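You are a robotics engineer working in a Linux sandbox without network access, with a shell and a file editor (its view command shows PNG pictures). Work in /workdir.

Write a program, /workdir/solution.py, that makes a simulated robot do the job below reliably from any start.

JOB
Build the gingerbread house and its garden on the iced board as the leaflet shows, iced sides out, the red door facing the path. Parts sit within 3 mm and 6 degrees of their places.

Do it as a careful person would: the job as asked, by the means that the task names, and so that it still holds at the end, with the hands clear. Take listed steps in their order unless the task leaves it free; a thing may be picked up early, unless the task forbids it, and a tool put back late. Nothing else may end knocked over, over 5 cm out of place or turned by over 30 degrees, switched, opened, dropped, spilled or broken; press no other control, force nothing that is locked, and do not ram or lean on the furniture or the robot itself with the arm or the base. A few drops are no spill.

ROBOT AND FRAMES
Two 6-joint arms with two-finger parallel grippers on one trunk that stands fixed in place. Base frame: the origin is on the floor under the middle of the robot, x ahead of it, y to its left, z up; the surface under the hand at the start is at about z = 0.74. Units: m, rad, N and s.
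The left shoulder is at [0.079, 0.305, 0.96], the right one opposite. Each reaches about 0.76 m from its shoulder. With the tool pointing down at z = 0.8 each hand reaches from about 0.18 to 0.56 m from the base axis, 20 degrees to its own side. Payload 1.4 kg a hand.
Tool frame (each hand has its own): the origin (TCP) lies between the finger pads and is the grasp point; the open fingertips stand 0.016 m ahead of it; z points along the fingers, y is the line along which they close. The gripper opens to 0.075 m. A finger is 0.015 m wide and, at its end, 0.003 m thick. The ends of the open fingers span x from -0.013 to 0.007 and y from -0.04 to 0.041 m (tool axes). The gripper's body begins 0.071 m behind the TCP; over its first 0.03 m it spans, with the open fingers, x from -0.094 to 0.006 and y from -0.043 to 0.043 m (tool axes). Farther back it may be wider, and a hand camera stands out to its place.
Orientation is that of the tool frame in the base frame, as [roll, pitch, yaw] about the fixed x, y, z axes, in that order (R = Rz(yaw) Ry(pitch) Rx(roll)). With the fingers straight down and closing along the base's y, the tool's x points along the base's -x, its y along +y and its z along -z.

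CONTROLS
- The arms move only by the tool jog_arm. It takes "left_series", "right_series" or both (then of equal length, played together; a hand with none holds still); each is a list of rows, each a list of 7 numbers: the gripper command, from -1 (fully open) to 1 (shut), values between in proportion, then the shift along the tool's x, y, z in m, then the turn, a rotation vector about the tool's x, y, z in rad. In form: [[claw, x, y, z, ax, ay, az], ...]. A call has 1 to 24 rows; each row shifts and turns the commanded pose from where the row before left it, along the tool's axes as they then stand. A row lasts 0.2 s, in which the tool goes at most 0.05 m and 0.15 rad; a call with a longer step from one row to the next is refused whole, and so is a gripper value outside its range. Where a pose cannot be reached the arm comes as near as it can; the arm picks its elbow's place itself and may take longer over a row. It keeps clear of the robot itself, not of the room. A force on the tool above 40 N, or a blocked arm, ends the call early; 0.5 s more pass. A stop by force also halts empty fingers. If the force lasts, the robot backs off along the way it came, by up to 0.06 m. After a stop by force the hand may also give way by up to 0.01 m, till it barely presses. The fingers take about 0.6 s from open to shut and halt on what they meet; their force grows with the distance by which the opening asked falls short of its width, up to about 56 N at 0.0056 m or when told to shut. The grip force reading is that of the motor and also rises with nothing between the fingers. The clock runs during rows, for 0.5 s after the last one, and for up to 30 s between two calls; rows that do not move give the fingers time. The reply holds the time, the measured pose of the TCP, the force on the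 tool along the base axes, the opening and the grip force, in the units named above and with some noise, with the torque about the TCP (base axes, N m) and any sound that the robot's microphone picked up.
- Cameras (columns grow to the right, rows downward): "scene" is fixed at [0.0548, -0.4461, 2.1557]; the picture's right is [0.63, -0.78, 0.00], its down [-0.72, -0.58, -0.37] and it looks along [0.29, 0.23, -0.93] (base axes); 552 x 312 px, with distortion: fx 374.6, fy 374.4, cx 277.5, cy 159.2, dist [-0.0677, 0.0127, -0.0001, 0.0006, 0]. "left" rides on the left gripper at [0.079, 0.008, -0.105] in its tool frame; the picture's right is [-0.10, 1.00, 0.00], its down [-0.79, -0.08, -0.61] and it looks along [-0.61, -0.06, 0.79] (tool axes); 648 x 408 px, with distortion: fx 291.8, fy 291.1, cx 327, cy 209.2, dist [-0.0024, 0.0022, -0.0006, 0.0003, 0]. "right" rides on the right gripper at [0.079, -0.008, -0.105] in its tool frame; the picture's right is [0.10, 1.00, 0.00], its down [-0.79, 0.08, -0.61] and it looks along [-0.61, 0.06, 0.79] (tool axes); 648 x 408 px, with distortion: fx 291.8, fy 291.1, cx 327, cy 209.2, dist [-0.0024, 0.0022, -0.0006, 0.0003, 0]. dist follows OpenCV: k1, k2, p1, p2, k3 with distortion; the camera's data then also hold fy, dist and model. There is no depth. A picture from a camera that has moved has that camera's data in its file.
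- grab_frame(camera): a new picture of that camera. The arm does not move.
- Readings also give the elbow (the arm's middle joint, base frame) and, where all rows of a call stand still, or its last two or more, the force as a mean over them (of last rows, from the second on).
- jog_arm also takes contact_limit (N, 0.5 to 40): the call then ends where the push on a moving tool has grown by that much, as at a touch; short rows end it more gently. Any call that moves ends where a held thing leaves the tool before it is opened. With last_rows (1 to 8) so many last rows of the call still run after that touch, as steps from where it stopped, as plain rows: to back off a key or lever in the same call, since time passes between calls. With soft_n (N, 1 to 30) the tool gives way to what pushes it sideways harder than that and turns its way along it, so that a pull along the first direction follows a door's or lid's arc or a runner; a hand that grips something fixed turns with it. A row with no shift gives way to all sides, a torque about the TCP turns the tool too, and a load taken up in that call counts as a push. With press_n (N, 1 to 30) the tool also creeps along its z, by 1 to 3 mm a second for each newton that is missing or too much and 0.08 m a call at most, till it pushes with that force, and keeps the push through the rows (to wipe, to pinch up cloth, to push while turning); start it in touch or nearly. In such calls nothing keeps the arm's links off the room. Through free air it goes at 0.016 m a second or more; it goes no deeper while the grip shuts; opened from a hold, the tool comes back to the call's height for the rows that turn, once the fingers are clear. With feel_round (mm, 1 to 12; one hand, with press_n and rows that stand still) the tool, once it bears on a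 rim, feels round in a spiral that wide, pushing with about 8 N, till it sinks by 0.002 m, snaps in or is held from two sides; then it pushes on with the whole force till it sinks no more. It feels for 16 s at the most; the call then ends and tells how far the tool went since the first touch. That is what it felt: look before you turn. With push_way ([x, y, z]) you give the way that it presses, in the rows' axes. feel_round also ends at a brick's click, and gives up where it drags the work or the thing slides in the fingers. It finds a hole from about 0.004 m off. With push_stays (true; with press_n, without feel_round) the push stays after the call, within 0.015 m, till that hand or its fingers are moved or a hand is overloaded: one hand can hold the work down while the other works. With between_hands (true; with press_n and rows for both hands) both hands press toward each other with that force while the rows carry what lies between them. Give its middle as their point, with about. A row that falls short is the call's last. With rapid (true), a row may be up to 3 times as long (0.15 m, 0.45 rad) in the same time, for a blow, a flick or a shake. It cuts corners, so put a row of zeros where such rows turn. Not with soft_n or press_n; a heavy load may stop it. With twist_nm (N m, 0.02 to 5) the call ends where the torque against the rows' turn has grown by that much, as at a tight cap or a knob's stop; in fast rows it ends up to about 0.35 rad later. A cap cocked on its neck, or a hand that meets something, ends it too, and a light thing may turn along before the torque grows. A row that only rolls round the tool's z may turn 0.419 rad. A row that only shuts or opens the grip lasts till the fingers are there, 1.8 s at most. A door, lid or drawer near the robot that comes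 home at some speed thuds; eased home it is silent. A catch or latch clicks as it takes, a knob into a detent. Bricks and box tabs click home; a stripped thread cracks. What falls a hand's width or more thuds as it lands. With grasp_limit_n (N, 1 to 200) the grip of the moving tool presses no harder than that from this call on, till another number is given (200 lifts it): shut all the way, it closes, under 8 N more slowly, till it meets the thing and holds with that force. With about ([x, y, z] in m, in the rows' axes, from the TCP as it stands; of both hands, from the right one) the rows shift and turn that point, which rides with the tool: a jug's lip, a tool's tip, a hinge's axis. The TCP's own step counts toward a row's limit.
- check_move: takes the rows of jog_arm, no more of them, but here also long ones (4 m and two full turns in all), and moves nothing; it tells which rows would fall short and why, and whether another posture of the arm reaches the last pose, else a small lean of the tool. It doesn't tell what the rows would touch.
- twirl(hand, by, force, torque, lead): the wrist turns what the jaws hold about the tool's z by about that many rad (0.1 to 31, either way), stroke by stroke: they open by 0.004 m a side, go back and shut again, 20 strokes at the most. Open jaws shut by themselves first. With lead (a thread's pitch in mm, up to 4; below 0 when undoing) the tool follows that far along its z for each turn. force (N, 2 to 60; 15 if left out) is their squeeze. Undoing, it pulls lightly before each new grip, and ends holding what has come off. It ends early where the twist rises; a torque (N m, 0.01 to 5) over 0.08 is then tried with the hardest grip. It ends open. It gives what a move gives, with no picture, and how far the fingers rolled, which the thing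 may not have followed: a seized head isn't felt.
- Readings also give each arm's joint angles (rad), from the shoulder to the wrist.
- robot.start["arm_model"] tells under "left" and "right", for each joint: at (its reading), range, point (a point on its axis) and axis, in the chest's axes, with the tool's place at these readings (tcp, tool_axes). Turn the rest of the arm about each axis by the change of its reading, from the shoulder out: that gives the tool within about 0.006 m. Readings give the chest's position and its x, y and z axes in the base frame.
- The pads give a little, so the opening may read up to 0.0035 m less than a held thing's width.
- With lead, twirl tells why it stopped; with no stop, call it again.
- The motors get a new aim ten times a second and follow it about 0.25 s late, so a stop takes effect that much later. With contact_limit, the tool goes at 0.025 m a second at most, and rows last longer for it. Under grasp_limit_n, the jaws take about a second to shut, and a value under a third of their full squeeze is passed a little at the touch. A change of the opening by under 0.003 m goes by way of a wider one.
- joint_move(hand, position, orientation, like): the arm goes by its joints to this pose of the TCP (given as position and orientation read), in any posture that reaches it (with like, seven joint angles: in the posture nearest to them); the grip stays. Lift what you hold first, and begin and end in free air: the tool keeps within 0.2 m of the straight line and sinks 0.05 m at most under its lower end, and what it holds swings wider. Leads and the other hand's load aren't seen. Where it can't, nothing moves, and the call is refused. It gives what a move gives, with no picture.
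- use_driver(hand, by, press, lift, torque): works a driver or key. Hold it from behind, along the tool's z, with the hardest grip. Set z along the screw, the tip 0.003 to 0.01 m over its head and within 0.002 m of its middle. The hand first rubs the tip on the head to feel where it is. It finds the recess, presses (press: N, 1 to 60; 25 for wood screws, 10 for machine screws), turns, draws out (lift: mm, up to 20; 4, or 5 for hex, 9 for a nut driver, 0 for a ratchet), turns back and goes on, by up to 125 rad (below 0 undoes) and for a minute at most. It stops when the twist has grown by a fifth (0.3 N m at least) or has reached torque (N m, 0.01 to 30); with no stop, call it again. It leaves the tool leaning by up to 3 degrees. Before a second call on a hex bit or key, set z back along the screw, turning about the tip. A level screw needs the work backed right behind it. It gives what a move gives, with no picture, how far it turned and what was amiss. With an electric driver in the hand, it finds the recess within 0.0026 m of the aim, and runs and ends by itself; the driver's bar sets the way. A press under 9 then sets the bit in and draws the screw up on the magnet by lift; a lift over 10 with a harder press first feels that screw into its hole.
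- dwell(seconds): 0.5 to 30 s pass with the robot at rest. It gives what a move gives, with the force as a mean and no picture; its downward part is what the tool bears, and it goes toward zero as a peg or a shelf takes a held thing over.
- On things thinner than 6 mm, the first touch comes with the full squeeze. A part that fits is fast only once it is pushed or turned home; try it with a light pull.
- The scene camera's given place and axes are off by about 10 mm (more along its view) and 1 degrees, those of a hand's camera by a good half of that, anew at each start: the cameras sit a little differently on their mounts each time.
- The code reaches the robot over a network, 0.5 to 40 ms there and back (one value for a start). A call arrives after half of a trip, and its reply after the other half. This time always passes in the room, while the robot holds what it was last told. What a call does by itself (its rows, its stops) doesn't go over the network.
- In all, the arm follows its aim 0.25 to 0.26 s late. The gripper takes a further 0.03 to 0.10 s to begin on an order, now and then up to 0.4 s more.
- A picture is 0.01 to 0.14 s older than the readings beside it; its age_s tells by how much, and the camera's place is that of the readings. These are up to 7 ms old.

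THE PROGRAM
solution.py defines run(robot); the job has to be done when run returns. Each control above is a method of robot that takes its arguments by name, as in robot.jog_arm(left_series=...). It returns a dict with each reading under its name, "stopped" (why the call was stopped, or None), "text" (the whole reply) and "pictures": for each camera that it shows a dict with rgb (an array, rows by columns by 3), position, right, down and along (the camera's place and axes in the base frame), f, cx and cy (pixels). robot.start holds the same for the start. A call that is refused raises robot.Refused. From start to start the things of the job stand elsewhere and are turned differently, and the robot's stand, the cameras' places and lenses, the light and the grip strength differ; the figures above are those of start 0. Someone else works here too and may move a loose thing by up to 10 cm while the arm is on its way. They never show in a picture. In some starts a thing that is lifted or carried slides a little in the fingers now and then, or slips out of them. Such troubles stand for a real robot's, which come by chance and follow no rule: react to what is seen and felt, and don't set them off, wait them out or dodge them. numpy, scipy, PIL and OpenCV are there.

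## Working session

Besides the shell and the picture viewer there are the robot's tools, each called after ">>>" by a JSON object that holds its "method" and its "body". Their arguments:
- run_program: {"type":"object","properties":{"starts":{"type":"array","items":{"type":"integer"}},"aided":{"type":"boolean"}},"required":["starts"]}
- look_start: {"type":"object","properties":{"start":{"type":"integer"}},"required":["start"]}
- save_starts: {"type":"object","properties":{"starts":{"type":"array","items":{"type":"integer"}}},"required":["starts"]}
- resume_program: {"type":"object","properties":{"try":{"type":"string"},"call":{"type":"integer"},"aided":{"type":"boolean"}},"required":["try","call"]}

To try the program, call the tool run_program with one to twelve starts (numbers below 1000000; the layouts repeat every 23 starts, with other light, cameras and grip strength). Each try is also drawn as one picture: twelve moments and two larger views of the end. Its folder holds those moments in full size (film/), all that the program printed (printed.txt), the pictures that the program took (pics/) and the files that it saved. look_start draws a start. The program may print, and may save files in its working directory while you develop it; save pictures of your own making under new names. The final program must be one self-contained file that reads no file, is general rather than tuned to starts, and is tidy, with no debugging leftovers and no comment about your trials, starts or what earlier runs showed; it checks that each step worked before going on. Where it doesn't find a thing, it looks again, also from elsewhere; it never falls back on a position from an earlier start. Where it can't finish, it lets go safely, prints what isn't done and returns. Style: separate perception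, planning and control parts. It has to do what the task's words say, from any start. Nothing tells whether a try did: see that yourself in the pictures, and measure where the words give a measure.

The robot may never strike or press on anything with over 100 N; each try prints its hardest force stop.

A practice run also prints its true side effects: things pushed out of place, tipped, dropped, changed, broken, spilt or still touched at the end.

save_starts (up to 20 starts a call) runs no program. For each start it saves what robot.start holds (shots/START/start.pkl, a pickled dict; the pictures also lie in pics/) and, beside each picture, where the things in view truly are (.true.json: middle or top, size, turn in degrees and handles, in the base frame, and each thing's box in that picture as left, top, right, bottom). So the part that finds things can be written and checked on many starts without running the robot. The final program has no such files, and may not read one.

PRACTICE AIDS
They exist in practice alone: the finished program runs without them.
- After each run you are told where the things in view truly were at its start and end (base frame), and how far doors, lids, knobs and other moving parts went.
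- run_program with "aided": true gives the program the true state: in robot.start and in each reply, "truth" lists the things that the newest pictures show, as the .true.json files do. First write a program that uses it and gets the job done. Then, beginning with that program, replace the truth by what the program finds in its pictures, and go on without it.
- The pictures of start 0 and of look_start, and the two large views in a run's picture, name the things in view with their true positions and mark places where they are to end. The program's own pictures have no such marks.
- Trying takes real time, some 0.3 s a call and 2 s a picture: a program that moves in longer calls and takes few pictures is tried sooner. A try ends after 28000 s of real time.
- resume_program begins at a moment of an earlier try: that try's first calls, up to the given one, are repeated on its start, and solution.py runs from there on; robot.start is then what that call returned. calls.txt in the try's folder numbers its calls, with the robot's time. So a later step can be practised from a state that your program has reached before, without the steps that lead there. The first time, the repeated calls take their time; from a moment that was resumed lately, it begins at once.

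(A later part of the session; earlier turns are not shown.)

```bash
cd /workdir && cat src/40_vision.py
```

```text
# ============================================================================
# Perception: draw the model, and move it until its edges meet the picture's
# ============================================================================

NEAR = 0.01
HIDDEN = list(PAINT).index("hidden")
TABLE = list(PAINT).index("table")
COLOURS = np.array(list(PAINT.values()), np.float32)


def spread(counts):
    """For runs of the given lengths: each item's run, and its place in it."""
    run = np.repeat(np.arange(len(counts)), counts)
    return run, np.arange(len(run)) - (np.cumsum(counts) - counts)[run]


def clip_near(starts, ends, owners):
    """Cut the faces' edges off at the camera's near plane."""
    keep = (starts[:, 2] > NEAR) | (ends[:, 2] > NEAR)
    starts, ends, owners = starts[keep], ends[keep], owners[keep]
    swap = (starts[:, 2] <= NEAR)[:, None]
    starts, ends = np.where(swap, ends, starts), np.where(swap, starts, ends)
    cut = np.flatnonzero(ends[:, 2] <= NEAR)
    if len(cut) == 0:
        return starts, ends, owners
    a, b = starts[cut], ends[cut]
    ends[cut] = a + (b - a) * ((NEAR - a[:, 2]) / (b[:, 2] - a[:, 2]))[:, None]
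    anchor = np.zeros((owners.max() + 1, 3))
    anchor[owners[cut]] = ends[cut]
    return np.r_[starts, ends[cut]], np.r_[ends, anchor[owners[cut]]], np.r_[owners, owners[cut]]


def rasterise(starts, ends, owners, planes, lens, size):
    """Index of the nearest face at each pixel; face 0 is the backdrop."""
    width, height = size
    starts, ends, owners = clip_near(starts, ends, owners)
    a, b = (p[:, :2] / p[:, 2:] * lens[:2] + lens[2:] for p in (starts, ends))
    top = np.clip(np.ceil(np.minimum(a[:, 1], b[:, 1])), 0, height).astype(int)
    bottom = np.clip(np.ceil(np.maximum(a[:, 1], b[:, 1])), 0, height).astype(int)
    edge, step = spread(bottom - top)
    row, a, b = top[edge] + step, a[edge], b[edge]
    cross = a[:, 0] + (row - a[:, 1]) / (b[:, 1] - a[:, 1]) * (b[:, 0] - a[:, 0])
    column = np.clip(np.ceil(cross), 0, width).astype(np.int64)
    order = np.sort((owners[edge].astype(np.int64) << 24) | (row << 12) | column)
    face, row, left = order[::2] >> 24, (order[::2] >> 12) & 4095, order[::2] & 4095
    length = (order[1::2] & 4095) - left
    plane = planes[face]
    nearness = (plane[:, 0] * (left - lens[2]) / lens[0]
                + plane[:, 1] * (row - lens[3]) / lens[1] + plane[:, 2])
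    first = ((np.clip(nearness, 0, 200) * 2 ** 30).astype(np.int64) << 16) | face
    slope = (np.clip(plane[:, 0] / lens[0], -200, 200) * 2 ** 30).astype(np.int64) << 16
    before = np.cumsum(length) - length
    count = np.arange(length.sum())
    keys = np.repeat(first - slope * before, length) + np.repeat(slope, length) * count
    buffer = np.zeros(width * height, np.int64)
    np.maximum.at(buffer, np.repeat(row * width + left - before, length) + count, keys)
    return (buffer & 65535).astype(np.int32).reshape(height, width)


def scaled_lens(lens, scale):
    return np.r_[lens[:2] * scale, (lens[2:] + 0.5) * scale - 0.5]


class Drawing:
    """The bodies as a camera would see them, drawn at twice the resolution."""

    def __init__(self, view, shrink):
        to_camera = inverse(view.camera.pose)
        self.lens = scaled_lens(view.lens, 1 / shrink)
        self.size = (view.size[0] // shrink, view.size[1] // shrink)
        up = to_camera[:3, 2]
        planes = [[up / (up @ apply(to_camera, (0, 0, TABLE_Z)))]]
        paints, bodies, rises = [[TABLE]], [[-1]], [[1.0]]
        starts, ends, owners, total = [], [], [], 1
        for index, body in enumerate(view.bodies):
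            shape, pose = body.shape, to_camera @ body.pose
            normals = shape.normals @ pose[:3, :3].T
            reach = np.sum(normals * apply(pose, shape.centres), axis=1)
            shown = (reach < -1e-5)[shape.owners]
            starts.append(apply(pose, shape.starts[shown]))
            ends.append(apply(pose, shape.ends[shown]))
            owners.append(shape.owners[shown] + total)
            planes.append(normals / np.minimum(reach, -1e-5)[:, None])
            paints.append(shape.paints)
            bodies.append(np.full(len(reach), index))
            rises.append(normals @ up)
            total += len(reach)
        self.planes, self.paints, self.bodies, self.rises = map(
            np.concatenate, (planes, paints, bodies, rises))
        self.faces = rasterise(
            *map(np.concatenate, (starts, ends, owners)), self.planes,
            scaled_lens(self.lens, 2), (2 * self.size[0], 2 * self.size[1]))

    def paint(self, photo, learn):
        """Colour the faces; with learn, as their insides look in the photo."""
        light = np.interp(self.rises, (-1, 0, 1), (0.35, 0.62, 1.0))
        colours = COLOURS[self.paints] * light[:, None]
        if learn:
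            faces = self.faces.astype(np.float32)
            kernel = np.ones((7, 7), np.uint8)
            inside = (cv2.erode(faces, kernel) == cv2.dilate(faces, kernel))[::2, ::2]
            face, seen = self.faces[::2, ::2][inside], photo[inside]
            area = np.bincount(face, minlength=len(colours))[:, None]
            sums = np.stack([np.bincount(face, seen[:, c], len(colours)) for c in range(3)], 1)
            weight = np.sqrt(area) * (self.paints != HIDDEN)[:, None]
            gain = (((sums / np.maximum(area, 1) * weight).sum(axis=0) + 1)
                    / ((colours * weight).sum(axis=0) + 1))
            self.gain = np.clip(gain, 0.5, 1.6)
            colours = colours * self.gain
            trust = np.where(np.abs(sums - area * colours).max(axis=1, keepdims=True)
                             < 90 * area, 1.0, 0.0)
            colours = (sums * trust + 4 * colours) / (area * trust + 4)
        picture = colours.astype(np.float32)[self.faces]
        return cv2.resize(picture, self.size, interpolation=cv2.INTER_AREA)

    def rays(self):
        """Each pixel's line of sight, and the inverse depth of what it meets."""
        grid = np.stack(np.meshgrid(*map(np.arange, self.size)), axis=-1) - 0.25
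        rays = np.dstack([(grid - self.lens[2:]) / self.lens[:2], np.ones(grid.shape[:2])])
        return rays, np.sum(rays * self.planes[self.faces[::2, ::2]], axis=2)

    def nearest_face(self, pixels, normals):
        """The face in front at each edge pixel, and its point in the camera's axes."""
        rays = np.c_[(pixels - self.lens[2:]) / self.lens[:2], np.ones(len(pixels))]
        best, face = np.full(len(pixels), 0.2), np.zeros(len(pixels), int)
        for side in (-1.0, 0.0, 1.0):
            fine = np.rint((pixels + side * normals) * 2 + 0.5).astype(int)
            here = self.faces[fine[:, 1], fine[:, 0]]
            nearness = np.sum(self.planes[here] * (rays + np.c_[
                side * normals / self.lens[:2], np.zeros(len(pixels))]), axis=1)
            closer = (nearness > best) & (here > 0)
            best, face = np.where(closer, nearness, best), np.where(closer, here, face)
        return face, rays / best[:, None]


class View:
    """A picture freed of distortion, with its camera and the bodies it may show."""

    def __init__(self, picture, camera, bodies):
        self.camera, self.bodies = camera, list(bodies)
        self.lens = np.array([picture["f"], picture.get("fy", picture["f"]),
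                              picture["cx"], picture["cy"]], float)
        fx, fy, cx, cy = self.lens
        matrix = np.array([[fx, 0, cx], [0, fy, cy], [0, 0, 1]])
        rgb = np.asarray(picture["rgb"], np.float32)
        self.size = (rgb.shape[1], rgb.shape[0])
        maps = cv2.initUndistortRectifyMap(
            matrix, np.asarray(picture.get("dist", np.zeros(5)), float), None, matrix,
            self.size, cv2.CV_32FC1)
        self.photo = cv2.remap(rgb, *maps, cv2.INTER_CUBIC, borderMode=cv2.BORDER_REPLICATE)

    def but(self, **changes):
        view = copy.copy(self)
        vars(view).update(changes)
        return view

    def shrunk(self, shrink):
        size = (self.size[0] // shrink, self.size[1] // shrink)
        return cv2.resize(self.photo[:size[1] * shrink, :size[0] * shrink], size,
                          interpolation=cv2.INTER_AREA)

    def project(self, points):
        seen = apply(inverse(self.camera.pose), points)
        return seen[..., :2] / np.maximum(seen[..., 2:], NEAR) * self.lens[:2] + self.lens[2:]


def edge_pixels(picture, allowed):
    """Ridge pixels of the colour gradient, thinned out, with their normals."""
    gx, gy = (cv2.Sobel(picture, cv2.CV_32F, dx, 1 - dx, scale=0.125) for dx in (1, 0))
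    xx, xy, yy = (cv2.transform(g, np.ones((1, 3))) for g in (gx * gx, gx * gy, gy * gy))
    strength = np.sqrt(xx + yy)
    rows, columns = np.nonzero((strength > 7) & allowed)
    xx, xy, yy = (cv2.blur(g, (3, 3))[rows, columns] for g in (xx, xy, yy))
    angle = 0.5 * np.arctan2(2 * xy, xx - yy)
    normals = np.c_[np.cos(angle), np.sin(angle)]
    dx, dy = np.rint(normals).astype(int).T
    here = strength[rows, columns]
    keep = ((here >= strength[rows + dy, columns + dx]) & (here > strength[rows - dy, columns - dx])
            & (np.hypot(xx - yy, 2 * xy) > 0.6 * (xx + yy)))
    rows, columns, normals = rows[keep], columns[keep], normals[keep]
    pick = np.unique((rows // 3) * 1000 + columns // 3, return_index=True)[1]
    return np.c_[columns[pick], rows[pick]].astype(float), normals[pick]


def unshaded(picture):
    """Shadows change brightness but not hue, so brightness is made to count less."""
    return cv2.transform(np.log(np.maximum(picture, 0) + 30), 260 * (np.eye(3) - 0.2))


def slopes(picture, pixels, normals, reach):
    """Colour gradient along each normal, in steps of half a pixel."""
    along = np.arange(-2 * reach - 1, 2 * reach + 2) / 2
    total = 0
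    for side in (-0.8, 0.8):
        base = pixels + side * normals[:, ::-1] * (1, -1)
        grid = (base[:, None] + along[None, :, None] * normals[:, None]).astype(np.float32)
        total = total + cv2.remap(picture, grid, None, cv2.INTER_LINEAR,
                                  borderMode=cv2.BORDER_REPLICATE)
    return (total[:, 2:] - total[:, :-2]) / 2


class Edges:
    """Model edges in one view, each with its likeness to the photo along its normal."""

    WINDOW = 3

    def __init__(self, view, wanted, shrink, reach=0, learn=False):
        drawing, photo = Drawing(view, shrink), view.shrunk(shrink) if reach else None
        model = cv2.GaussianBlur(drawing.paint(photo, learn), (0, 0), 0.9)
        is_wanted = np.array([body in wanted for body in view.bodies] + [False])
        coarse = drawing.faces[::2, ::2]
        allowed = cv2.dilate(is_wanted[drawing.bodies][coarse].astype(np.uint8), np.ones((3, 3))) > 0
        allowed &= cv2.dilate((drawing.paints == HIDDEN)[coarse].astype(np.uint8), np.ones((7, 7))) == 0
        allowed[:4], allowed[-4:], allowed[:, :4], allowed[:, -4:] = False, False, False, False
        pixels, normals = edge_pixels(model, allowed)
        face, points = drawing.nearest_face(pixels, normals)
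        keep = is_wanted[drawing.bodies[face]]
        self.view, self.shrink, self.reach, self.lens = view, shrink, reach, drawing.lens
        self.pixels, self.normals, self.points = pixels[keep], normals[keep], points[keep]
        self.bodies = drawing.bodies[face[keep]]
        self.likeness = np.zeros((0, 4 * reach + 1))
        if len(self.pixels) and reach:
            self.likeness = self.compare(unshaded(model), unshaded(cv2.GaussianBlur(photo, (0, 0), 0.6)))

    def compare(self, model, photo):
        pattern = slopes(model, self.pixels, self.normals, self.WINDOW)
        seen = slopes(photo, self.pixels, self.normals, self.WINDOW + self.reach)
        taper = np.hanning(pattern.shape[1] + 4)[2:-2].astype(np.float32)
        windows = np.lib.stride_tricks.sliding_window_view
        product = np.einsum("nsck,nkc->ns", windows(seen, len(taper), axis=1),
                            pattern * taper[:, None])
        own = (np.sum(pattern ** 2, axis=2) @ taper)[:, None]
        other = windows(np.sum(seen ** 2, axis=2), len(taper), axis=1) @ taper
        return product / np.sqrt(own * (other + 0.06 * own + 20) + 1e-6)

    def pull(self, pose):
        """Shift of each edge along its normal, if it were nudged along with this frame."""
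        x, y, z = self.points.T
        nx, ny = (self.normals * self.lens[:2]).T
        to_frame = inverse(pose) @ self.view.camera.pose
        force = np.c_[nx / z, ny / z, -(nx * x + ny * y) / z ** 2] @ to_frame[:3, :3].T
        return np.c_[force, np.cross(apply(to_frame, self.points), force)]

    def jacobian(self, free):
        """Shift of each edge along its normal for a nudge of each free body."""
        columns = []
        for body in free:
            carried = np.array([other.rides_on(body) for other in self.view.bodies], float)
            sign = carried[self.bodies] - self.view.camera.rides_on(body)
            columns.append(self.pull(body.pose) * sign[:, None])
        return np.hstack(columns)

    def information(self, bodies, pose):
        """What the edges of these bodies tell about a nudge of them all."""
        rows = (self.pull(pose) * np.sqrt(self.worth())[:, None])[self.of(bodies)]
        return rows.T @ rows

    def of(self, bodies):
        return np.array([body in bodies for body in self.view.bodies])[self.bodies]

    def worth(self):
        """Each edge's weight; the many edges of one body share their errors."""
        return 2.0 / (1 + np.bincount(self.bodies)[self.bodies] / 40)

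    def found(self):
        middle = 2 * self.reach
        return self.likeness[:, middle - 2:middle + 3].max(axis=1) > 0.7


class Belief:
    """The joint uncertainty of all that is estimated; each thing holds its own mean."""

    def __init__(self):
        self.slots = {}
        self.covariance = np.zeros((0, 0))

    def rows(self, things):
        return np.concatenate([self.slots[thing] for thing in things])

    def about(self, things):
        rows = self.rows(things)
        return self.covariance[np.ix_(rows, rows)]

    def doubt(self, thing, sigma, pivot=None):
        """Forget what was learnt of a thing and give it this uncertainty."""
        if thing not in self.slots:
            self.slots[thing] = len(self.covariance) + np.arange(len(sigma))
            self.covariance = np.pad(self.covariance, (0, len(sigma)))
        self.covariance[self.slots[thing]] = self.covariance[:, self.slots[thing]] = 0
        self.loosen(thing, sigma, pivot)

    def loosen(self, thing, sigma, pivot=None):
        """Add uncertainty, in the thing's own axes or in those of a pivot's pose."""
        rows, root = self.slots[thing], np.diag(sigma)
        if pivot is not None:
            local = inverse(thing.pose) @ pivot
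            axes = local[:3, :3]
            root = np.block([[axes, np.cross(local[:3, 3], axes.T).T], [0 * axes, axes]]) @ root
        self.covariance[np.ix_(rows, rows)] += root @ root.T

    def loosen_together(self, steps):
        """Add the uncertainty that all these things have made their steps at once."""
< truncated lines 304-330 >
...ad(soft - 0.7 * soft.mean(axis=1, keepdims=True), ((0, 0), (1, 1)))
    rows = np.arange(len(merit))[:, None]
    best = np.zeros(root.shape[1])
    for scale in (1.0, 1.0, 1.0, 0.5, 0.3, 0.15):
        draws = best + scale * rng.standard_normal((300, len(best)))
        draws[0] = best
        moves = (jacobian @ centre)[:, None] + (jacobian @ root) @ draws.T
        index = np.clip(np.rint(2 * (moves + reach)).astype(int) + 1, 0, soft.shape[1] - 1)
        best = draws[np.argmax(soft[rows, index].sum(axis=0) - 0.5 * np.sum(draws ** 2, axis=1))]
    return centre + root @ best


def solve_step(edge_sets, free, centre, covariance, search):
    """One nudge of all free bodies; returns it with its covariance."""
    information = np.linalg.inv(covariance)
    jacobian = np.vstack([edges.jacobian(free) for edges in edge_sets])
    likeness = np.vstack([edges.likeness for edges in edge_sets])
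    worth = np.concatenate([edges.worth() for edges in edge_sets])
    if len(likeness) < 5:
        return centre, covariance
    reach = edge_sets[0].reach
    merit = np.clip(likeness, 0, 1) ** 3
    step = best_guess(merit, jacobian, centre, covariance, reach) if search else 0 * centre
    before, here, after = likeness[:, :-2], likeness[:, 1:-1], likeness[:, 2:]
    peak = np.where((here > before) & (here >= after) & (here > 0.5), merit[:, 1:-1], 0)
    place = (np.arange(1, likeness.shape[1] - 1) - 2 * reach
             + 0.5 * (after - before) / np.maximum(2 * here - before - after, 1e-6)) / 2
    rows = np.arange(len(likeness))
    for width in (3.0, 2.2, 1.6, 1.2, 1.0, 0.8, 0.8):
        miss = place - (jacobian @ step)[:, None]
        weights = peak / (1 + (miss / width) ** 2) ** 2
        choice = weights.argmax(axis=1)
        weight = weights[rows, choice] * worth
        hessian = information + (jacobian * weight[:, None]).T @ jacobian
        step = np.linalg.solve(hessian, information @ centre
                               + jacobian.T @ (weight * np.where(weight > 0, place[rows, choice], 0)))
    return step, np.linalg.inv(hessian)


def uncertain(belief, views, wanted):
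    """The estimated bodies on which the wanted ones' places in the views depend."""
    ends = list(wanted) + [view.camera for view in views]
    return [thing for thing in belief.slots if any(end.rides_on(thing) for end in ends)]


# Stages of a fit: shrink factor, reach in pixels, search, learn the colours.
ROUGH = ((4, 12, True, False), (2, 6, False, False), (1, 4, False, True), (1, 3, False, True))
NORMAL = ((2, 8, True, False), (1, 4, False, True), (1, 3, False, True))
FINE = ((1, 6, True, True), (1, 3, False, True))


class Fit:
    """The poses at which the wanted bodies match all the views; accept() adopts them."""

    def __init__(self, belief, views, wanted, stages=NORMAL):
        self.belief, self.views = belief, views
        self.free = uncertain(belief, views, wanted)
        means = [body.local for body in self.free]
        for shrink, reach, search, learn in stages:
            self.edges = [Edges(view, wanted, shrink, reach, learn) for view in views]
            centre = np.concatenate([offset(b.local, mean) for b, mean in zip(self.free, means)])
            step, self.covariance = solve_step(
                self.edges, self.free, centre, belief.about(self.free), search)
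            for body, part in zip(self.free, step.reshape(-1, 6)):
                body.move(part)
        self.step = np.concatenate([offset(mean, b.local) for b, mean in zip(self.free, means)])
        for body, mean in zip(self.free, means):
            body.local = mean

    def accept(self):
        self.belief.update(self.free, self.step, self.covariance)

    def finds(self, bodies):
        """Which of the bodies' edges were found: by the hand that holds them, and by others."""
        own, fair = [np.zeros(0, bool)], [np.zeros(0, bool)]
        for edges in self.edges:
            held = all(body.parent is edges.view.camera.parent for body in bodies)
            (own if held else fair).append(edges.found()[edges.of(bodies)])
        return np.concatenate(own), np.concatenate(fair)

    def agreement(self, bodies):
        """Number of the bodies' edges in sight, and the share of them that was found.

        A hand's own camera sees its load only edge-on, so another view counts first."""
        own, fair = self.finds(bodies)
        found = fair if len(fair) >= 40 else np.r_[own, fair]
        return len(found), found.sum() / max(len(found), 1)

    def merit(self, bodies):
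        own, fair = self.finds(bodies)
        return np.sum(fair - 0.4) + 0.5 * np.sum(own - 0.4)


def hues(colours, brightness=0.1):
    red, green, blue = np.moveaxis(np.log(np.maximum(colours, 0) + 25), -1, 0)
    return np.stack([red - green, blue - green, brightness * (red + green)], axis=-1).astype(np.float32)


class Ground:
    """A view spread out over the table, for finding things that lie anywhere on it."""

    LOW, HIGH = np.array([0.1, -0.8]), np.array([0.95, 0.8])

    def __init__(self, view, cell):
        self.view, self.cell = view, cell
        grid = self.grid(self.LOW, self.HIGH)
        pixels = view.project(grid).astype(np.float32)
        free = (Drawing(view, 1).faces[::2, ::2] == 0).astype(np.uint8)
        self.valid = cv2.remap(cv2.erode(free, np.ones((5, 5))), pixels, None,
                               cv2.INTER_NEAREST).astype(np.float32)
        colours = self.features(view.photo, pixels)
        greens = colours[(self.valid > 0) & (colours[..., 0] < -0.12)]
        table = np.median(greens, axis=0) if len(greens) else 0
        self.colours = (colours - table).astype(np.float32) * self.valid[..., None]

    def grid(self, low, high):
        x, y = np.meshgrid(*(np.arange(a, b, self.cell) for a, b in zip(low, high)))
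        return np.stack([x, y, np.full(x.shape, TABLE_Z + 0.015)], axis=-1)

    @staticmethod
    def features(picture, pixels):
        flat = cv2.remap(picture, pixels, None, cv2.INTER_LINEAR, borderMode=cv2.BORDER_REPLICATE)
        return hues(cv2.GaussianBlur(flat, (0, 0), 1.0), 0.2)

    def likeness(self, body, members, radius):
        """For each cell, how like the body in its present turn the things there are."""
        middle, eye = body.pose[:3, 3], self.view.camera.pose[:3, 3]
        along = (middle - eye) / norm(middle - eye)
        right = np.cross(along, (0.01, 0, 1))
        right /= norm(right)
        camera = Body("", local=frame(eye, np.c_[right, np.cross(along, right), along]))
        focus = 45 * norm(middle - eye) / radius
        view = self.view.but(camera=camera, bodies=members, size=(128, 128),
                             lens=np.array([focus, focus, 64, 64]))
        drawing = Drawing(view, 1)
        half = int(radius / self.cell)
        pixels = view.project(self.grid(middle[:2] - half * self.cell,
                                        middle[:2] + (half + 0.5) * self.cell)).astype(np.float32)
        pattern = self.features(drawing.paint(None, False), pixels)
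        pattern -= self.features(np.tile(COLOURS[TABLE], (2, 2, 1)), pixels)
        shape = cv2.remap((drawing.faces[::2, ::2] > 0).astype(np.uint8), pixels, None, cv2.INTER_NEAREST)
        mask = cv2.dilate(shape, np.ones((9, 9))).astype(np.float32)

        def overlap(field, kernel):
            return cv2.filter2D(field, -1, kernel.astype(np.float32), borderType=cv2.BORDER_CONSTANT)

        own = np.sum(pattern ** 2, axis=2)
        product = sum(overlap(self.colours[..., c], pattern[..., c]) for c in range(3))
        return 2 * product / (overlap(np.sum(self.colours ** 2, axis=2), mask)
                              + 0.8 * overlap(self.valid, own) + 0.2 * own.sum() + 1e-6)

    def peaks(self, body, members, radius, yaws, count, within=np.inf):
        """The likeliest poses of the body, turned by one of the yaws and shifted."""
        home, scores = body.local, []
        for yaw in yaws:
            body.local = frame(home[:3, 3], rot((0, 0, yaw)) @ home[:3, :3])
            scores.append(self.likeness(body, members, radius))
        body.local = home
        cells = self.grid(self.LOW, self.HIGH)[..., :2]
        best = np.where(np.linalg.norm(cells - home[:2, 3], axis=2) < within, np.max(scores, axis=0), 0)
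        found = []
        for _ in range(count):
            cell = np.unravel_index(best.argmax(), best.shape)
            yaw = yaws[np.argmax([score[cell] for score in scores])]
            found.append((best[cell], frame(np.r_[cells[cell], home[2, 3]], rot((0, 0, yaw)) @ home[:3, :3])))
            best[np.linalg.norm(cells - cells[cell], axis=2) < 0.6 * radius] = 0
        return found

    def candidates(self, body, members, radius, yaws):
        """Search all the table, then again near each find, from where it looks different."""
        home, found = body.local, []
        for _, pose in self.peaks(body, members, radius, yaws[::2], 3):
            body.local = frame(pose[:3, 3], home[:3, :3])
            found += self.peaks(body, members, radius, yaws, 1, 0.6 * radius)
        body.local = home
        return sorted(found, key=lambda find: -find[0])


@functools.lru_cache(maxsize=None)
def patches(shape):
    """Small patches all over a shape: their middles, their normals times area, their hues in light and shade."""
    extent, parts = np.ptp(shape.corners, axis=0), []
    cell = min(np.sqrt(extent[0] * extent[2] / 130), 0.006)
    size = 4 * int(extent.max() / cell + 3)
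    for axes in [turn(x=k * 90 * DEG) for k in range(4)] + [turn(y=k * 90 * DEG) for k in (-1, 1)]:
        camera = Body("", local=shifts(shape.middle) @ axes @ shift(z=-2.0))
        drawing = Drawing(types.SimpleNamespace(
            camera=camera, bodies=[Body("", shape)], size=(size, size),
            lens=np.array([8 / cell, 8 / cell, size / 2, size / 2])), 1)
        (rays, nearness), faces = drawing.rays(), drawing.faces[::2, ::2]
        solid = (faces > 0)[..., None]
        fields = np.dstack([rays / np.maximum(nearness, 0.1)[..., None], COLOURS[drawing.paints[faces]], solid])
        sums = (fields * solid).reshape(size // 4, 4, size // 4, 4, 7).mean(axis=(1, 3)).reshape(-1, 7)
        sums = sums[sums[:, 6] > 0.3]
        means = sums / sums[:, 6:]
        parts.append(np.c_[apply(camera.pose, means[:, :3]), np.outer(sums[:, 6], -axes[:3, 2]) * cell ** 2,
                           hues(0.65 * means[:, 3:6]), hues(0.3 * means[:, 3:6])])
    return np.split(np.concatenate(parts).astype(np.float32), 4, axis=1)


class Surprise:
    """What a view shows that the model does not explain, for finding a piece by its colours."""

    SPREAD = 0.16

    def __init__(self, view, piece):
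        view = view.but(bodies=[body for body in view.bodies if body is not piece])
        drawing, photo = Drawing(view, 2), view.shrunk(2)
        model = drawing.paint(photo, True)
        seen, expected = (hues(cv2.GaussianBlur(p, (0, 0), 1.0) / drawing.gain) for p in (photo, model))
        surprise = cv2.erode(self.distance(seen, expected).clip(0, 2.5), np.ones((3, 3)))
        self.rays, nearness = drawing.rays()
        self.fields = np.dstack([seen, surprise, nearness]).astype(np.float32)
        self.to_camera, self.lens = inverse(view.camera.pose), drawing.lens.astype(np.float32)

    def distance(self, hue, other):
        return np.sum((hue - other) ** 2, axis=-1) / self.SPREAD ** 2

    def at(self, points):
        """Hue and surprise at points in the camera's axes, and whether they are in sight."""
        depth = np.maximum(points[..., 2], NEAR)
        u, v = ((points[..., k] / depth * self.lens[k] + self.lens[2 + k] + 0.5).astype(np.int32) for k in (0, 1))
        height, width = self.fields.shape[:2]
        fields = self.fields[v.clip(0, height - 1), u.clip(0, width - 1)]
        in_sight = (u >= 0) & (u < width) & (v >= 0) & (v < height) & (fields[..., 4] * (depth - 0.006) < 1)
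        return fields[..., :3], fields[..., 3], in_sight & (depth > 0.04)

    def blobs(self, shape, count=2):
        """Points on the known things, behind the largest surprises in the colours of a piece."""
        hue, surprise, nearness = np.split(self.fields, (3, 4), axis=2)
        points = apply(inverse(self.to_camera), self.rays / np.maximum(nearness, 0.8))
        on_table = np.all((points > np.r_[Ground.LOW, 0.7]) & (points < np.r_[Ground.HIGH, 0.9]), axis=2)
        unlike = np.min([self.distance(hue, own) for own in patches(shape)[2][::8]], axis=0)
        weights = (on_table * np.maximum(surprise[..., 0] - unlike - 0.7, 0))
        chosen = np.flatnonzero(weights)
        if len(chosen) == 0:
            return []
        points, weights = points.reshape(-1, 3)[chosen], (weights / nearness[..., 0] ** 2).ravel()[chosen]
        seeds, radius, found = points[::len(points) // 300 + 1], 0.5 * np.ptp(shape.corners, axis=0).max(), []
        near = np.linalg.norm(seeds[:, None] - points, axis=2) < radius
        while len(found) < count and weights.any():
            members = near[np.argmax(near @ weights)]
            found.append(np.average(points[members], axis=0, weights=weights[members] + 1e-9))
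            weights = weights * ~members
        return found

    def score(self, shape, poses):
        """For each pose, how much of the surprise a piece there would explain."""
        middles, areas, lit, shaded = patches(shape)
        poses, scores = (self.to_camera @ poses).astype(np.float32), []
        areas = areas * np.sum(poses[0, :3, 3] ** 2)
        for part in np.array_split(poses, len(poses) // 300 + 1):
            axes = part[:, :3, :3].transpose(0, 2, 1)
            points = middles @ axes + part[:, None, :3, 3]
            facing = np.maximum(-np.sum((areas @ axes) * points, axis=2), 0) / np.sum(points ** 2, axis=2) ** 1.5
            hue, surprise, in_sight = self.at(points)
            unlike = np.minimum(self.distance(hue, lit), self.distance(hue, shaded) + 0.2)
            scores.append(np.sum(facing * in_sight * (surprise - unlike.clip(0, 4)), axis=1))
        return np.concatenate(scores)


def hunt(surprises, shape, poses, pivot, sigma, count=3):
    """The few poses, near the given ones, at which a piece best explains the surprises."""
    rng = np.random.default_rng(0)
    for scale, keep in ((1.0, 24), (0.6, 12), (0.35, 6), (0.2, count), (0, count)):
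        scores = sum(surprise.score(shape, poses) for surprise in surprises)
        corners, best = poses[:, :3, :3] @ shape.corners.T + poses[:, :3, 3:], []
        while len(best) < keep and np.isfinite(scores).any():
            best.append(scores.argmax())
            scores[np.abs(corners - corners[best[-1]]).max(axis=(1, 2)) < 0.008] = -np.inf
        if scale:
            steps = np.r_[np.zeros((1, 6)), scale * sigma * rng.standard_normal((60, 6))]
            poses = np.concatenate([pivot @ nudges(steps) @ inverse(pivot) @ pose for pose in poses[best]])
    return poses[best]
```

```bash
cd /workdir && cat dev/hooks.py dev/x1.py dev/x7.py dev/replay.py dev/sub.py dev/mont.py; sed -n 1,216p src/20_shape.py | grep -n "def \|class "; grep -n "def \|class " src/10_geometry.py src/50_arm.py
```

```text
# ---- development hooks (not part of the final program) ----
import pickle,time,zlib,base64,traceback
np.set_printoptions(precision=2,suppress=True,linewidth=190)
class Spy:
    def __init__(s,robot):
        s.robot=robot;s.start=robot.start;s.Refused=robot.Refused;s.n=0;s.log=[];s.truth=robot.start.get('truth');s.pics=0;s.t=0
    def __getattr__(s,name):
        f=getattr(s.robot,name)
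        def call(**kw):
            s.n+=1;r=f(**kw)
            if r.get('truth'): s.truth=r['truth']
            s.t=r.get('time',s.t)
            k={a:b for a,b in r.items() if a!='pictures'}
            k['pictures']={c:{a:b for a,b in p.items() if a!='rgb'} for c,p in (r.get('pictures') or {}).items()}
            for c,p in (r.get('pictures') or {}).items(): p['call']=s.n+CALL0;p['cam']=c;s.pics+=1
            s.log.append((name,kw,k))
            if r.get('stopped'): print('  !! call',s.n+CALL0,'STOPPED',r['stopped'])
            for line in r.get('text','').split('\n'):
                if any(w in line.lower() for w in ('sound','heard','thud','click','crack','short','reach','clear')) and name!='check_move': print('  !! call',s.n+CALL0,line[:300])
            return r
        return call
CALL0=0;SPY=None;B=None;FITS=[];STATES={}
def all_bodies(W): return [W.overhead,W.board,W.leaflet]+W.racks+W.pieces+[b for a in W.arms for b in [a.tool,a.camera]+a.fingers]
def get_state(B):
    W=B.world;L=all_bodies(W);T=L+[a.flaws for a in W.arms];ix=lambda b:None if b is None else T.index(b)
    plain=lambda o:{k:copy.deepcopy(v) for k,v in vars(o).items() if isinstance(v,(np.ndarray,float,int,bool,np.floating))}
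    return dict(bodies=[(b.local.copy(),ix(b.parent)) for b in L],unknown=[ix(b) for b in W.unknown],slots=[(ix(t),r) for t,r in W.belief.slots.items()],cov=W.belief.covariance.copy(),
      arms=[(plain(a),a.flaws.values.copy(),ix(a.held),plain(B.drives[a])) for a in W.arms],places=[ix(p.piece) for p in W.places])
def set_state(B,S):
    W=B.world;L=all_bodies(W);T=L+[a.flaws for a in W.arms];at_=lambda i:None if i is None else T[i]
    for b,(l,p) in zip(L,S['bodies']): b.local=l.copy();b.parent=at_(p)
    W.unknown=[T[i] for i in S['unknown']];W.belief.slots={T[i]:r for i,r in S['slots']};W.belief.covariance=S['cov'].copy()
    for a,(p,f,h,d) in zip(W.arms,S['arms']): vars(a).update(copy.deepcopy(p));a.flaws.values=f.copy();a.held=at_(h);vars(B.drives[a]).update(copy.deepcopy(d))
    for p,i in zip(W.places,S['places']): p.piece=at_(i)
def mark(tag='',quiet=False):
    STATES[SPY.n+CALL0]=get_state(B)
    if not quiet: print('== call %d t=%.0f real=%.0f %s'%(SPY.n+CALL0,SPY.t,time.time()-T0,tag),flush=True)
_V=View.__init__
def _vi(s,picture,camera,bodies): _V(s,picture,camera,bodies);s.call=(picture.get('call',0),camera.name.split()[0])
View.__init__=_vi
_F=Fit.__init__;STAGE={ROUGH:'R',NORMAL:'N',FINE:'F'}
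def _fi(s,belief,views,wanted,stages=NORMAL):
    L=all_bodies(B.world) if B else None
    if B: S=get_state(B);S['cov']=S['cov'][np.triu_indices(len(S['cov']))].astype(np.float32)
    if B: FITS.append(dict(state=S,views=[v.call for v in views],wanted=[L.index(b) for b in wanted],stages=stages))
    _F(s,belief,views,wanted,stages)
    if not B: return
    ag=['%s %d/%.2f'%(b.name,*s.agreement([b])) for b in wanted if s.agreement([b])[0]>10]
    mv=['%s %.1f/%.0f'%(b.name,norm(p[:3])*1e3,norm(p[3:])*1e3) for b,p in zip(s.free,s.step.reshape(-1,6)) if norm(p[:3])>7e-4 or norm(p[3:])>0.012]
    LAST[0]=('   fit%d %s %s: %s | %s'%(len(FITS)-1,STAGE.get(stages,'?'),' '.join('%d%s'%(c,n[0]) for c,n in FITS[-1]['views']),', '.join(ag),', '.join(mv)))
    if VERBOSE: print(LAST[0])
Fit.__init__=_fi
LAST=[''];_M=Eyes.match
def _ma(s,*a,**k):
    r=_M(s,*a,**k)
    if not r: print('   REJECTED' if VERBOSE else 'REJ'+LAST[0])
    return r
Eyes.match=_ma
_G=Drive.glide
def _gl(s,*goals,**k):
    goal=goals[-1];e0=goal[:3,3]-s.arm.tool.pose[:3,3];q0=s.arm.joints;want=s.arm.solve(goal)-s.arm.solve(s.arm.tool.pose)
    r=_G(s,*goals,**k);e=s.arm.tool.pose[:3,3]-goal[:3,3]
    if SEAT[0] and k.get('pace')==0.004: _note(B,'peck',SEAT[0].misses())
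    if VERBOSE>1: print('   glide%d %s by %s left %s rot %.0f | dq %s miss %s'%(SPY.n+CALL0,s.arm.name[0],np.round(e0*1e3,1),np.round(e*1e3,1),norm(offset(goal,s.arm.tool.pose)[3:])*1e3,np.round(want*1e3).astype(int),np.round((s.arm.joints-q0-want)*1e3).astype(int)))
    return r
Drive.glide=_gl
def _note(s,word,m):
    arm=next((a for a in s.world.arms if a.held),None)
    c=m.mean(axis=0)*1e3;d=(m[-1]-m[0])*500
    print(' %s%s(%.1f %.1f %.1f%s)'%(word[0] if word!='placed' else word,SPY.n+CALL0 if word!='hover' else '',*c,'' if norm(d)<.5 else ' ~%.1f'%norm(d)),end='\n' if word=='placed' else '' if word!='peck' else 'F%.0f'%norm(SPY.log[-1][2][arm.name+'_force']))
_ME=Builder.measure
def _me(s,seating): _ME(s,seating);_note(s,'seen',seating.misses())
Builder.measure=_me
_LO=Builder.lower;SEAT=[None]
def _lo(s,seating,f):
    SEAT[0]=seating
    try: return _LO(s,seating,f)
    finally: SEAT[0]=None
Builder.lower=_lo
_CK=Builder.check
def _ck(s,place,c):
    piece=place.piece;_CK(s,place,c);_note(s,'placed',place.miss(piece)[None])
Builder.check=_ck
_PLAN=Builder.plan
def _plan(s,place): s.route=_PLAN(s,place);return s.route
Builder.plan=_plan
_P=Drive.pinch
def _pi(s,w,f):
    r=_P(s,w,f)
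    if not r or not (8<s.arm.squeeze<60 if f else 3.2<s.arm.squeeze<11): print('   %d pinch %s %.1f -> %.1f mm %.1f N'%(SPY.n+CALL0,s.arm.name,w*1e3,s.arm.opening*1e3,s.arm.squeeze))
    return r
Drive.pinch=_pi
def _wrap(name):
    f=getattr(Builder,name)
    def g(s,*a):
        if name in('take','hand_over','insert'): print(' > %s%s %.1f %s'%(name,'' if s.route.place in s.world.places else ' VIA',s.route.cost,' '.join(desc(*h) for h in s.route.holds[(name!='take'):3 if name=='take' else 2])))
        else: print(' > %d %s %s'%(SPY.n+CALL0,name,a[0].name if a else ''),np.round(offset(a[0].pose,a[1])*1e3) if name=='shove' else '')
        try: return f(s,*a)
        finally: mark('',True)
    setattr(Builder,name,g)
for _n in ('take','hand_over','insert','search','locate','inspect','adjust','shove','stand_up','set_down'): _wrap(_n)
_EI=Builder.ease_in
def _ei(s,seating): print(' EASE',end='');_EI(s,seating)
Builder.ease_in=_ei
_T=Eyes.track
def _tr(s,views,piece,*a):
    l0=piece.local;n=len(FITS);r=_T(s,views,piece,*a);d=offset(inverse(l0),inverse(piece.local))*1e3
    if not r: print('   TRACK FAILED',LAST[0])
    elif norm(d[:3])>3 or norm(d[3:])>60: print('   SLID fit%d'%n,np.round(d).astype(int))
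    return r
Eyes.track=_tr
_CH=Builder.inspect
def _ch(s):
    had=[p for p in s.world.places if p.piece];_CH(s)
    print('   misses',' '.join('%s(%.1f %.1f %.1f)'%(p.name,*p.miss(p.piece)*1e3) for p in s.world.places if p.piece))
    for p in had:
        if not p.piece: print('   UNPLACED',p.name,LAST[0])
Builder.inspect=_ch
_RV=Eyes.review
def _rv(s,views):
    r=_RV(s,views)
    if not r or min(r.values())<0.55: print('   REVIEW',LAST[0])
    return r
Eyes.review=_rv
VERBOSE=1;STATE=None
def desc(a,g):
    P=g.poses;v=lambda x:''.join('%+d'%round(10*c) for c in x);return '%s(w%.0f %.0f,%.0f z%s y%s c%.1f)'%(a.name[0],g.widths*1e3,P[0,3]*1e3,P[2,3]*1e3,v(P[:3,2]),v(P[:3,1]),g.costs)
def run(robot):
    global SPY,B,T0
    T0=time.time();SPY=Spy(robot)
    import sys,io
    out=sys.stdout;buf=sys.stdout=io.StringIO()
    try: _run(robot)
    finally:
        sys.stdout=out;t=buf.getvalue();open('notes.txt','w').write(t)
        keep=[l[:150] for l in t.split('\n') if any(w in l for w in ('Trying','SLID','UNPLACED','MISSING','!!','Error','end;','FAILED'))]
        print('\n'.join(keep[:6]+keep[6:][-5:]))
def _run(robot):
    global B
    if STATE:
        SPY.start,state=pickle.loads(zlib.decompress(base64.b64decode(STATE)));SPY.t=robot.start.get('time',0)
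        for p in SPY.start['pictures'].values(): p['rgb']=np.zeros(p['rgb'],np.uint8)
    START=dict(SPY.start,pictures={c:dict(p,rgb=p['rgb'].shape) for c,p in SPY.start['pictures'].items()})
    B=Builder(SPY)
    if STATE: set_state(B,state)
    try: main(B)
    except Exception: print(traceback.format_exc())
    mark('end; pictures %d'%SPY.pics)
    print('MISSING',B.undone(),'cpu %.0f'%time.process_time())
    open('log.pkl','wb').write(zlib.compress(pickle.dumps(dict(log=SPY.log,fits=FITS,states=STATES,call0=CALL0,start=START))))
_RL=Builder.release
def _rl(s,seating): _RL(s,seating);mark(seating.place.name)
Builder.release=_rl

def main(B):
    if STATE: B.survey=lambda:None
    B.build();B.tidy_up()
VERBOSE=0
def main(B):
    global SPARE
    W=B.world;B.survey();rng=np.random.default_rng(1);PL=B.planner;giver,arm=W.arms;D=B.drives[arm];s=arm.name
    PL.grasps={k:g[g.widths<0.012] for k,g in PL.grasps.items()}
    post=Grasps(*zip(*[g for x in (-52.45,52.45) for y in (-1,1) for g in both_ways(np.array([x,0,44.])+5*np.array([0,y*.866,-.5]),np.array([1.,0,0]),np.array([0,y*.866,-.5]),10.7,0)]))
    tab=Grasps(*zip(*[g for y in (-1,1) for g in both_ways(np.array([0,0,90.5])+10*np.array([0,y*.7071,-.7071]),np.array([1.,0,0]),np.array([0,y*.7071,-.7071]),67,0)]))
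    def cmd(ask):
        t=SPY.t;r=SPY.jog_arm(**{s+'_series':[[1-ask/37.5,0,0,0,0,0,0]]})
        for a in W.arms: a.take_reading(r)
        D.grip=1-ask/37.5
        return r[s+'_grip_width']*1e3,r[s+'_finger_force'],'crash' in r['text'],SPY.t-t
    for p,G,ask,wide in ((W.pieces[1],post,10.4,17),(W.pieces[0],tab,66.33,75)):
        try:
            R=B.route=PL.relay(p,giver,[PL.takes(giver,p,PL.way_out(p)).best(60),G])
            if not np.isfinite(R.cost): print('Trying none');continue
            B.take(giver,p,R.holds[0][1]);g=R.holds[1][1];g.openings=np.array(wide*1e-3)
            def pinch(w):
                out=[]
                for k in range(40):
                    x=cmd(ask);y=cmd(wide);X=x[2] or y[2]
                    out.append('%.0f'%x[1]+("'" if x[3]>1.15 else '')+('X' if x[2] else 'Y' if y[2] else ''))
                    if X: break
                    if k%8==7: B.track(p,[arm,giver],arm.fingers+giver.fingers,FINE)
                    if k%4==3: D.settle(p.pose@g.poses@shifts(rng.uniform(-1,1,3)*(0.001,0.0007,0.001)),PADS,0.0005,1);D.jaws(wide*1e-3)
                print('Trying',ask,' '.join(out))
                return False
            D.pinch=pinch;PL.passing_cost=lambda *a:0
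            B.hand_over(giver,g)
        except Stuck as e: print('Trying',e)
        del D.pinch
        B.tidy_up()
VERBOSE=0
"""Offline: restore a run's fit and draw it.  exec(open('dev/replay.py').read()); R=Replay('025')"""
exec(open('/workdir/dev/lib.py').read())
sys.path.insert(0,'/workdir/dev')
import zlib
from pic import pics_of
_h=open('/workdir/dev/hooks.py').read()
exec(_h[_h.index('def all_bodies'):_h.index('def mark')])
_PL=[]
class Replay:
    def __init__(s,run):
        s.dir,s.L,s.P=pics_of(run);st=copy.deepcopy(s.L['start'])
        for c,p in st['pictures'].items():
            f=s.dir+'/pics/000_%s.png'%c
            p['rgb']=cv2.imread(f)[:,:,::-1].copy() if _g.glob(f) else np.zeros(p['rgb'],np.uint8)
        class R: start=st
        s.B=Builder(R);s.W=s.B.world
    def reply(s,call): return s.L['log'][call-1-s.L['call0']][2]
    def view(s,call,cam=None):
        W=s.W
        if call==0:
            cam=cam or 'scene';p=s.B.start['pictures'][cam]
        else:
            name,kw,k=s.L['log'][call-1-s.L['call0']];cam=kw['camera']
            p=dict(k['pictures'][cam],rgb=cv2.imread(s.P[call])[:,:,::-1].copy())
        return View(p,{'scene':W.overhead,'left':W.arms[0].camera,'right':W.arms[1].camera}[cam],W.bodies())
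    def at(s,call): set_state(s.B,s.L['states'][call])
    def before_fit(s,i):
        f=s.L['fits'][i];S=dict(f['state']);c=S['cov']
        if c.ndim==1:
            n=int((np.sqrt(8*len(c)+1)-1)/2);M=np.zeros((n,n));M[np.triu_indices(n)]=c;S['cov']=M+M.T-np.diag(M.diagonal())
        set_state(s.B,S);L=all_bodies(s.W)
        return [s.view(*v) for v in f['views']],[L[k] for k in f['wanted']],f['stages']
    def fit(s,i):
        V,wanted,stages=s.before_fit(i);F=Fit(s.W.belief,V,wanted,stages);F.accept();return F
def crop(I,box,scale=1):
    x0,y0,x1,y1=[int(v*scale) for v in box];return I[y0:y1,x0:x1]
def photo(v):
    I=np.clip(v.photo,0,255).astype(np.uint8)[:,:,::-1];return np.ascontiguousarray(I[::-1,::-1] if v.size[0]>600 else I)
def outline(v,s=4,bodies=None):
    """photo enlarged, with the model's face borders"""
    w=v.but(lens=scaled_lens(v.lens,s/2),size=(v.size[0]*s//2,v.size[1]*s//2));D=Drawing(w,1);F=D.faces
    I=cv2.resize(np.clip(v.photo,0,255).astype(np.uint8)[:,:,::-1],None,fx=s,fy=s,interpolation=cv2.INTER_CUBIC)
    key=D.bodies[F]*100+D.paints[F]
    e=np.zeros(F.shape,bool);e[1:]|=key[1:]!=key[:-1];e[:,1:]|=key[:,1:]!=key[:,:-1]
    I[e]=(0.4*I[e]+0.6*np.array([255,255,0])).astype(np.uint8)
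    return np.ascontiguousarray(I[::-1,::-1]) if v.size[0]>600 else I
def sub(f,a,b):
    import glob
    f=glob.glob('/workdir/src/%s*'%f)[0] if f[0].isdigit() else f
    s=open(f).read();assert s.count(a)==1,(f,a[:60],s.count(a));open(f,'w').write(s.replace(a,b))
"""mont.py RUN cols scale name... : montage of a run's pictures -> tmp/a.png"""
import sys,glob,cv2,numpy as np
run,cols,sc=sys.argv[1],int(sys.argv[2]),float(sys.argv[3])
ims=[]
for n in sys.argv[4:]:
    for f in sorted(glob.glob('/workdir/runs/%s/pics/%s_*.png'%(run,n.zfill(3)))):
        im=cv2.resize(cv2.imread(f),(int(648*sc),int(408*sc)),interpolation=cv2.INTER_CUBIC if sc>1 else cv2.INTER_AREA)
        cv2.putText(im,f.split('/')[-1][:-4],(4,16),0,0.5,(0,255,255),1);ims.append(im)
while len(ims)%cols: ims.append(ims[0]*0)
cv2.imwrite('/workdir/tmp/a.png',np.vstack([np.hstack(ims[i:i+cols]) for i in range(0,len(ims),cols)]))
14:def rectangle(x0, y0, x1, y1):
18:def arc(x, y, rx, ry=None, start=0, stop=360, count=10):
24:def ribbon(line, width):
35:def mirrored(half):
41:def anticlockwise(loop):
48:def inset(loop, by):
53:def cut(polygon, level, sign):
65:class Shape:
68:    def __init__(self):
73:    def face(self, loops, paint):
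77:    def loft(self, rings, paint, caps=True):
89:    def box(self, low, high, paint, solid=True):
95:    def block(self, low, high, lean=0.0):
100:    def panel(self, outline, holes=()):
108:    def ice(self, outline, paint, height=0.4):
112:    def pipe(self, line, width, height, paint="icing"):
122:    def sweet(self, x, z, paint, radius, height):
127:    def candy(self, centres, sides, radius, phase):
145:    def finish(self):
166:def lying(outline, z):
170:def standing(outline, y):
174:class Body:
177:    def __init__(self, name, shape=None, parent=None, local=None):
182:    def pose(self):
186:    def middle(self):
189:    def put(self, pose):
192:    def rides_on(self, other):
195:    def boxes(self):
199:    def supposed(self, pose):
208:    def move(self, step):
211:    def attach(self, parent):
src/10_geometry.py:21:def rot(vector):
src/10_geometry.py:26:def rot_vector(matrix):
src/10_geometry.py:30:def frame(position=(0, 0, 0), rotation=None):
src/10_geometry.py:38:def shift(x=0.0, y=0.0, z=0.0):
src/10_geometry.py:42:def turn(x=0.0, y=0.0, z=0.0):
src/10_geometry.py:46:def shifts(vectors):
src/10_geometry.py:53:def turns(axis, angles):
src/10_geometry.py:63:def inverse(pose):
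src/10_geometry.py:67:def apply(pose, points):
src/10_geometry.py:71:def nudge(step):
src/10_geometry.py:76:def nudges(steps):
src/10_geometry.py:82:def offset(a, b):
src/10_geometry.py:88:def between(a, b, count):
src/10_geometry.py:94:def orthonormal(matrix):
src/10_geometry.py:99:def heading(pose):
src/10_geometry.py:103:def norm(vector):
src/10_geometry.py:107:def misfit(pose, other, spots):
src/10_geometry.py:112:class Boxes:
src/10_geometry.py:115:    def __init__(self, poses, halves):
src/10_geometry.py:118:    def at(self, poses):
src/10_geometry.py:122:    def join(parts):
src/10_geometry.py:126:    def gap(self, fixed, horizon=0.04):
src/10_geometry.py:143:def separation(centres, axes, halves, fixed_halves, horizon):
src/50_arm.py:17:def link_frames(joints, side):
src/50_arm.py:28:def joint_angles(tools, side):
src/50_arm.py:51:def margin(joints):
src/50_arm.py:58:def finger_frames(opening):
src/50_arm.py:62:def finger_boxes(tools, opening):
src/50_arm.py:66:def hand_boxes(tools, opening):
src/50_arm.py:70:def read_tool(reading, name):
src/50_arm.py:75:def read_camera(picture):
src/50_arm.py:80:class Flaws:
src/50_arm.py:85:    def __init__(self):
src/50_arm.py:88:    def move(self, step):
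src/50_arm.py:92:class Arm:
src/50_arm.py:97:    def __init__(self, name, start, belief):
src/50_arm.py:117:    def read_joints(self, read):
src/50_arm.py:120:    def read_pose(self, joints):
src/50_arm.py:123:    def frames(self, joints, flaws=None):
src/50_arm.py:130:    def solve(self, tools):
src/50_arm.py:137:    def sensitivity(self):
src/50_arm.py:143:    def follow(self, read, memory=None):
src/50_arm.py:162:    def take_reading(self, reading):
src/50_arm.py:170:    def take_picture(self, picture):
src/50_arm.py:173:    def bodies(self):
src/50_arm.py:179:    def supposed(self, joints):
src/50_arm.py:188:    def link_boxes(self, joints):
src/50_arm.py:191:    def boxes(self, joints=None, opening=None, load=True):
```

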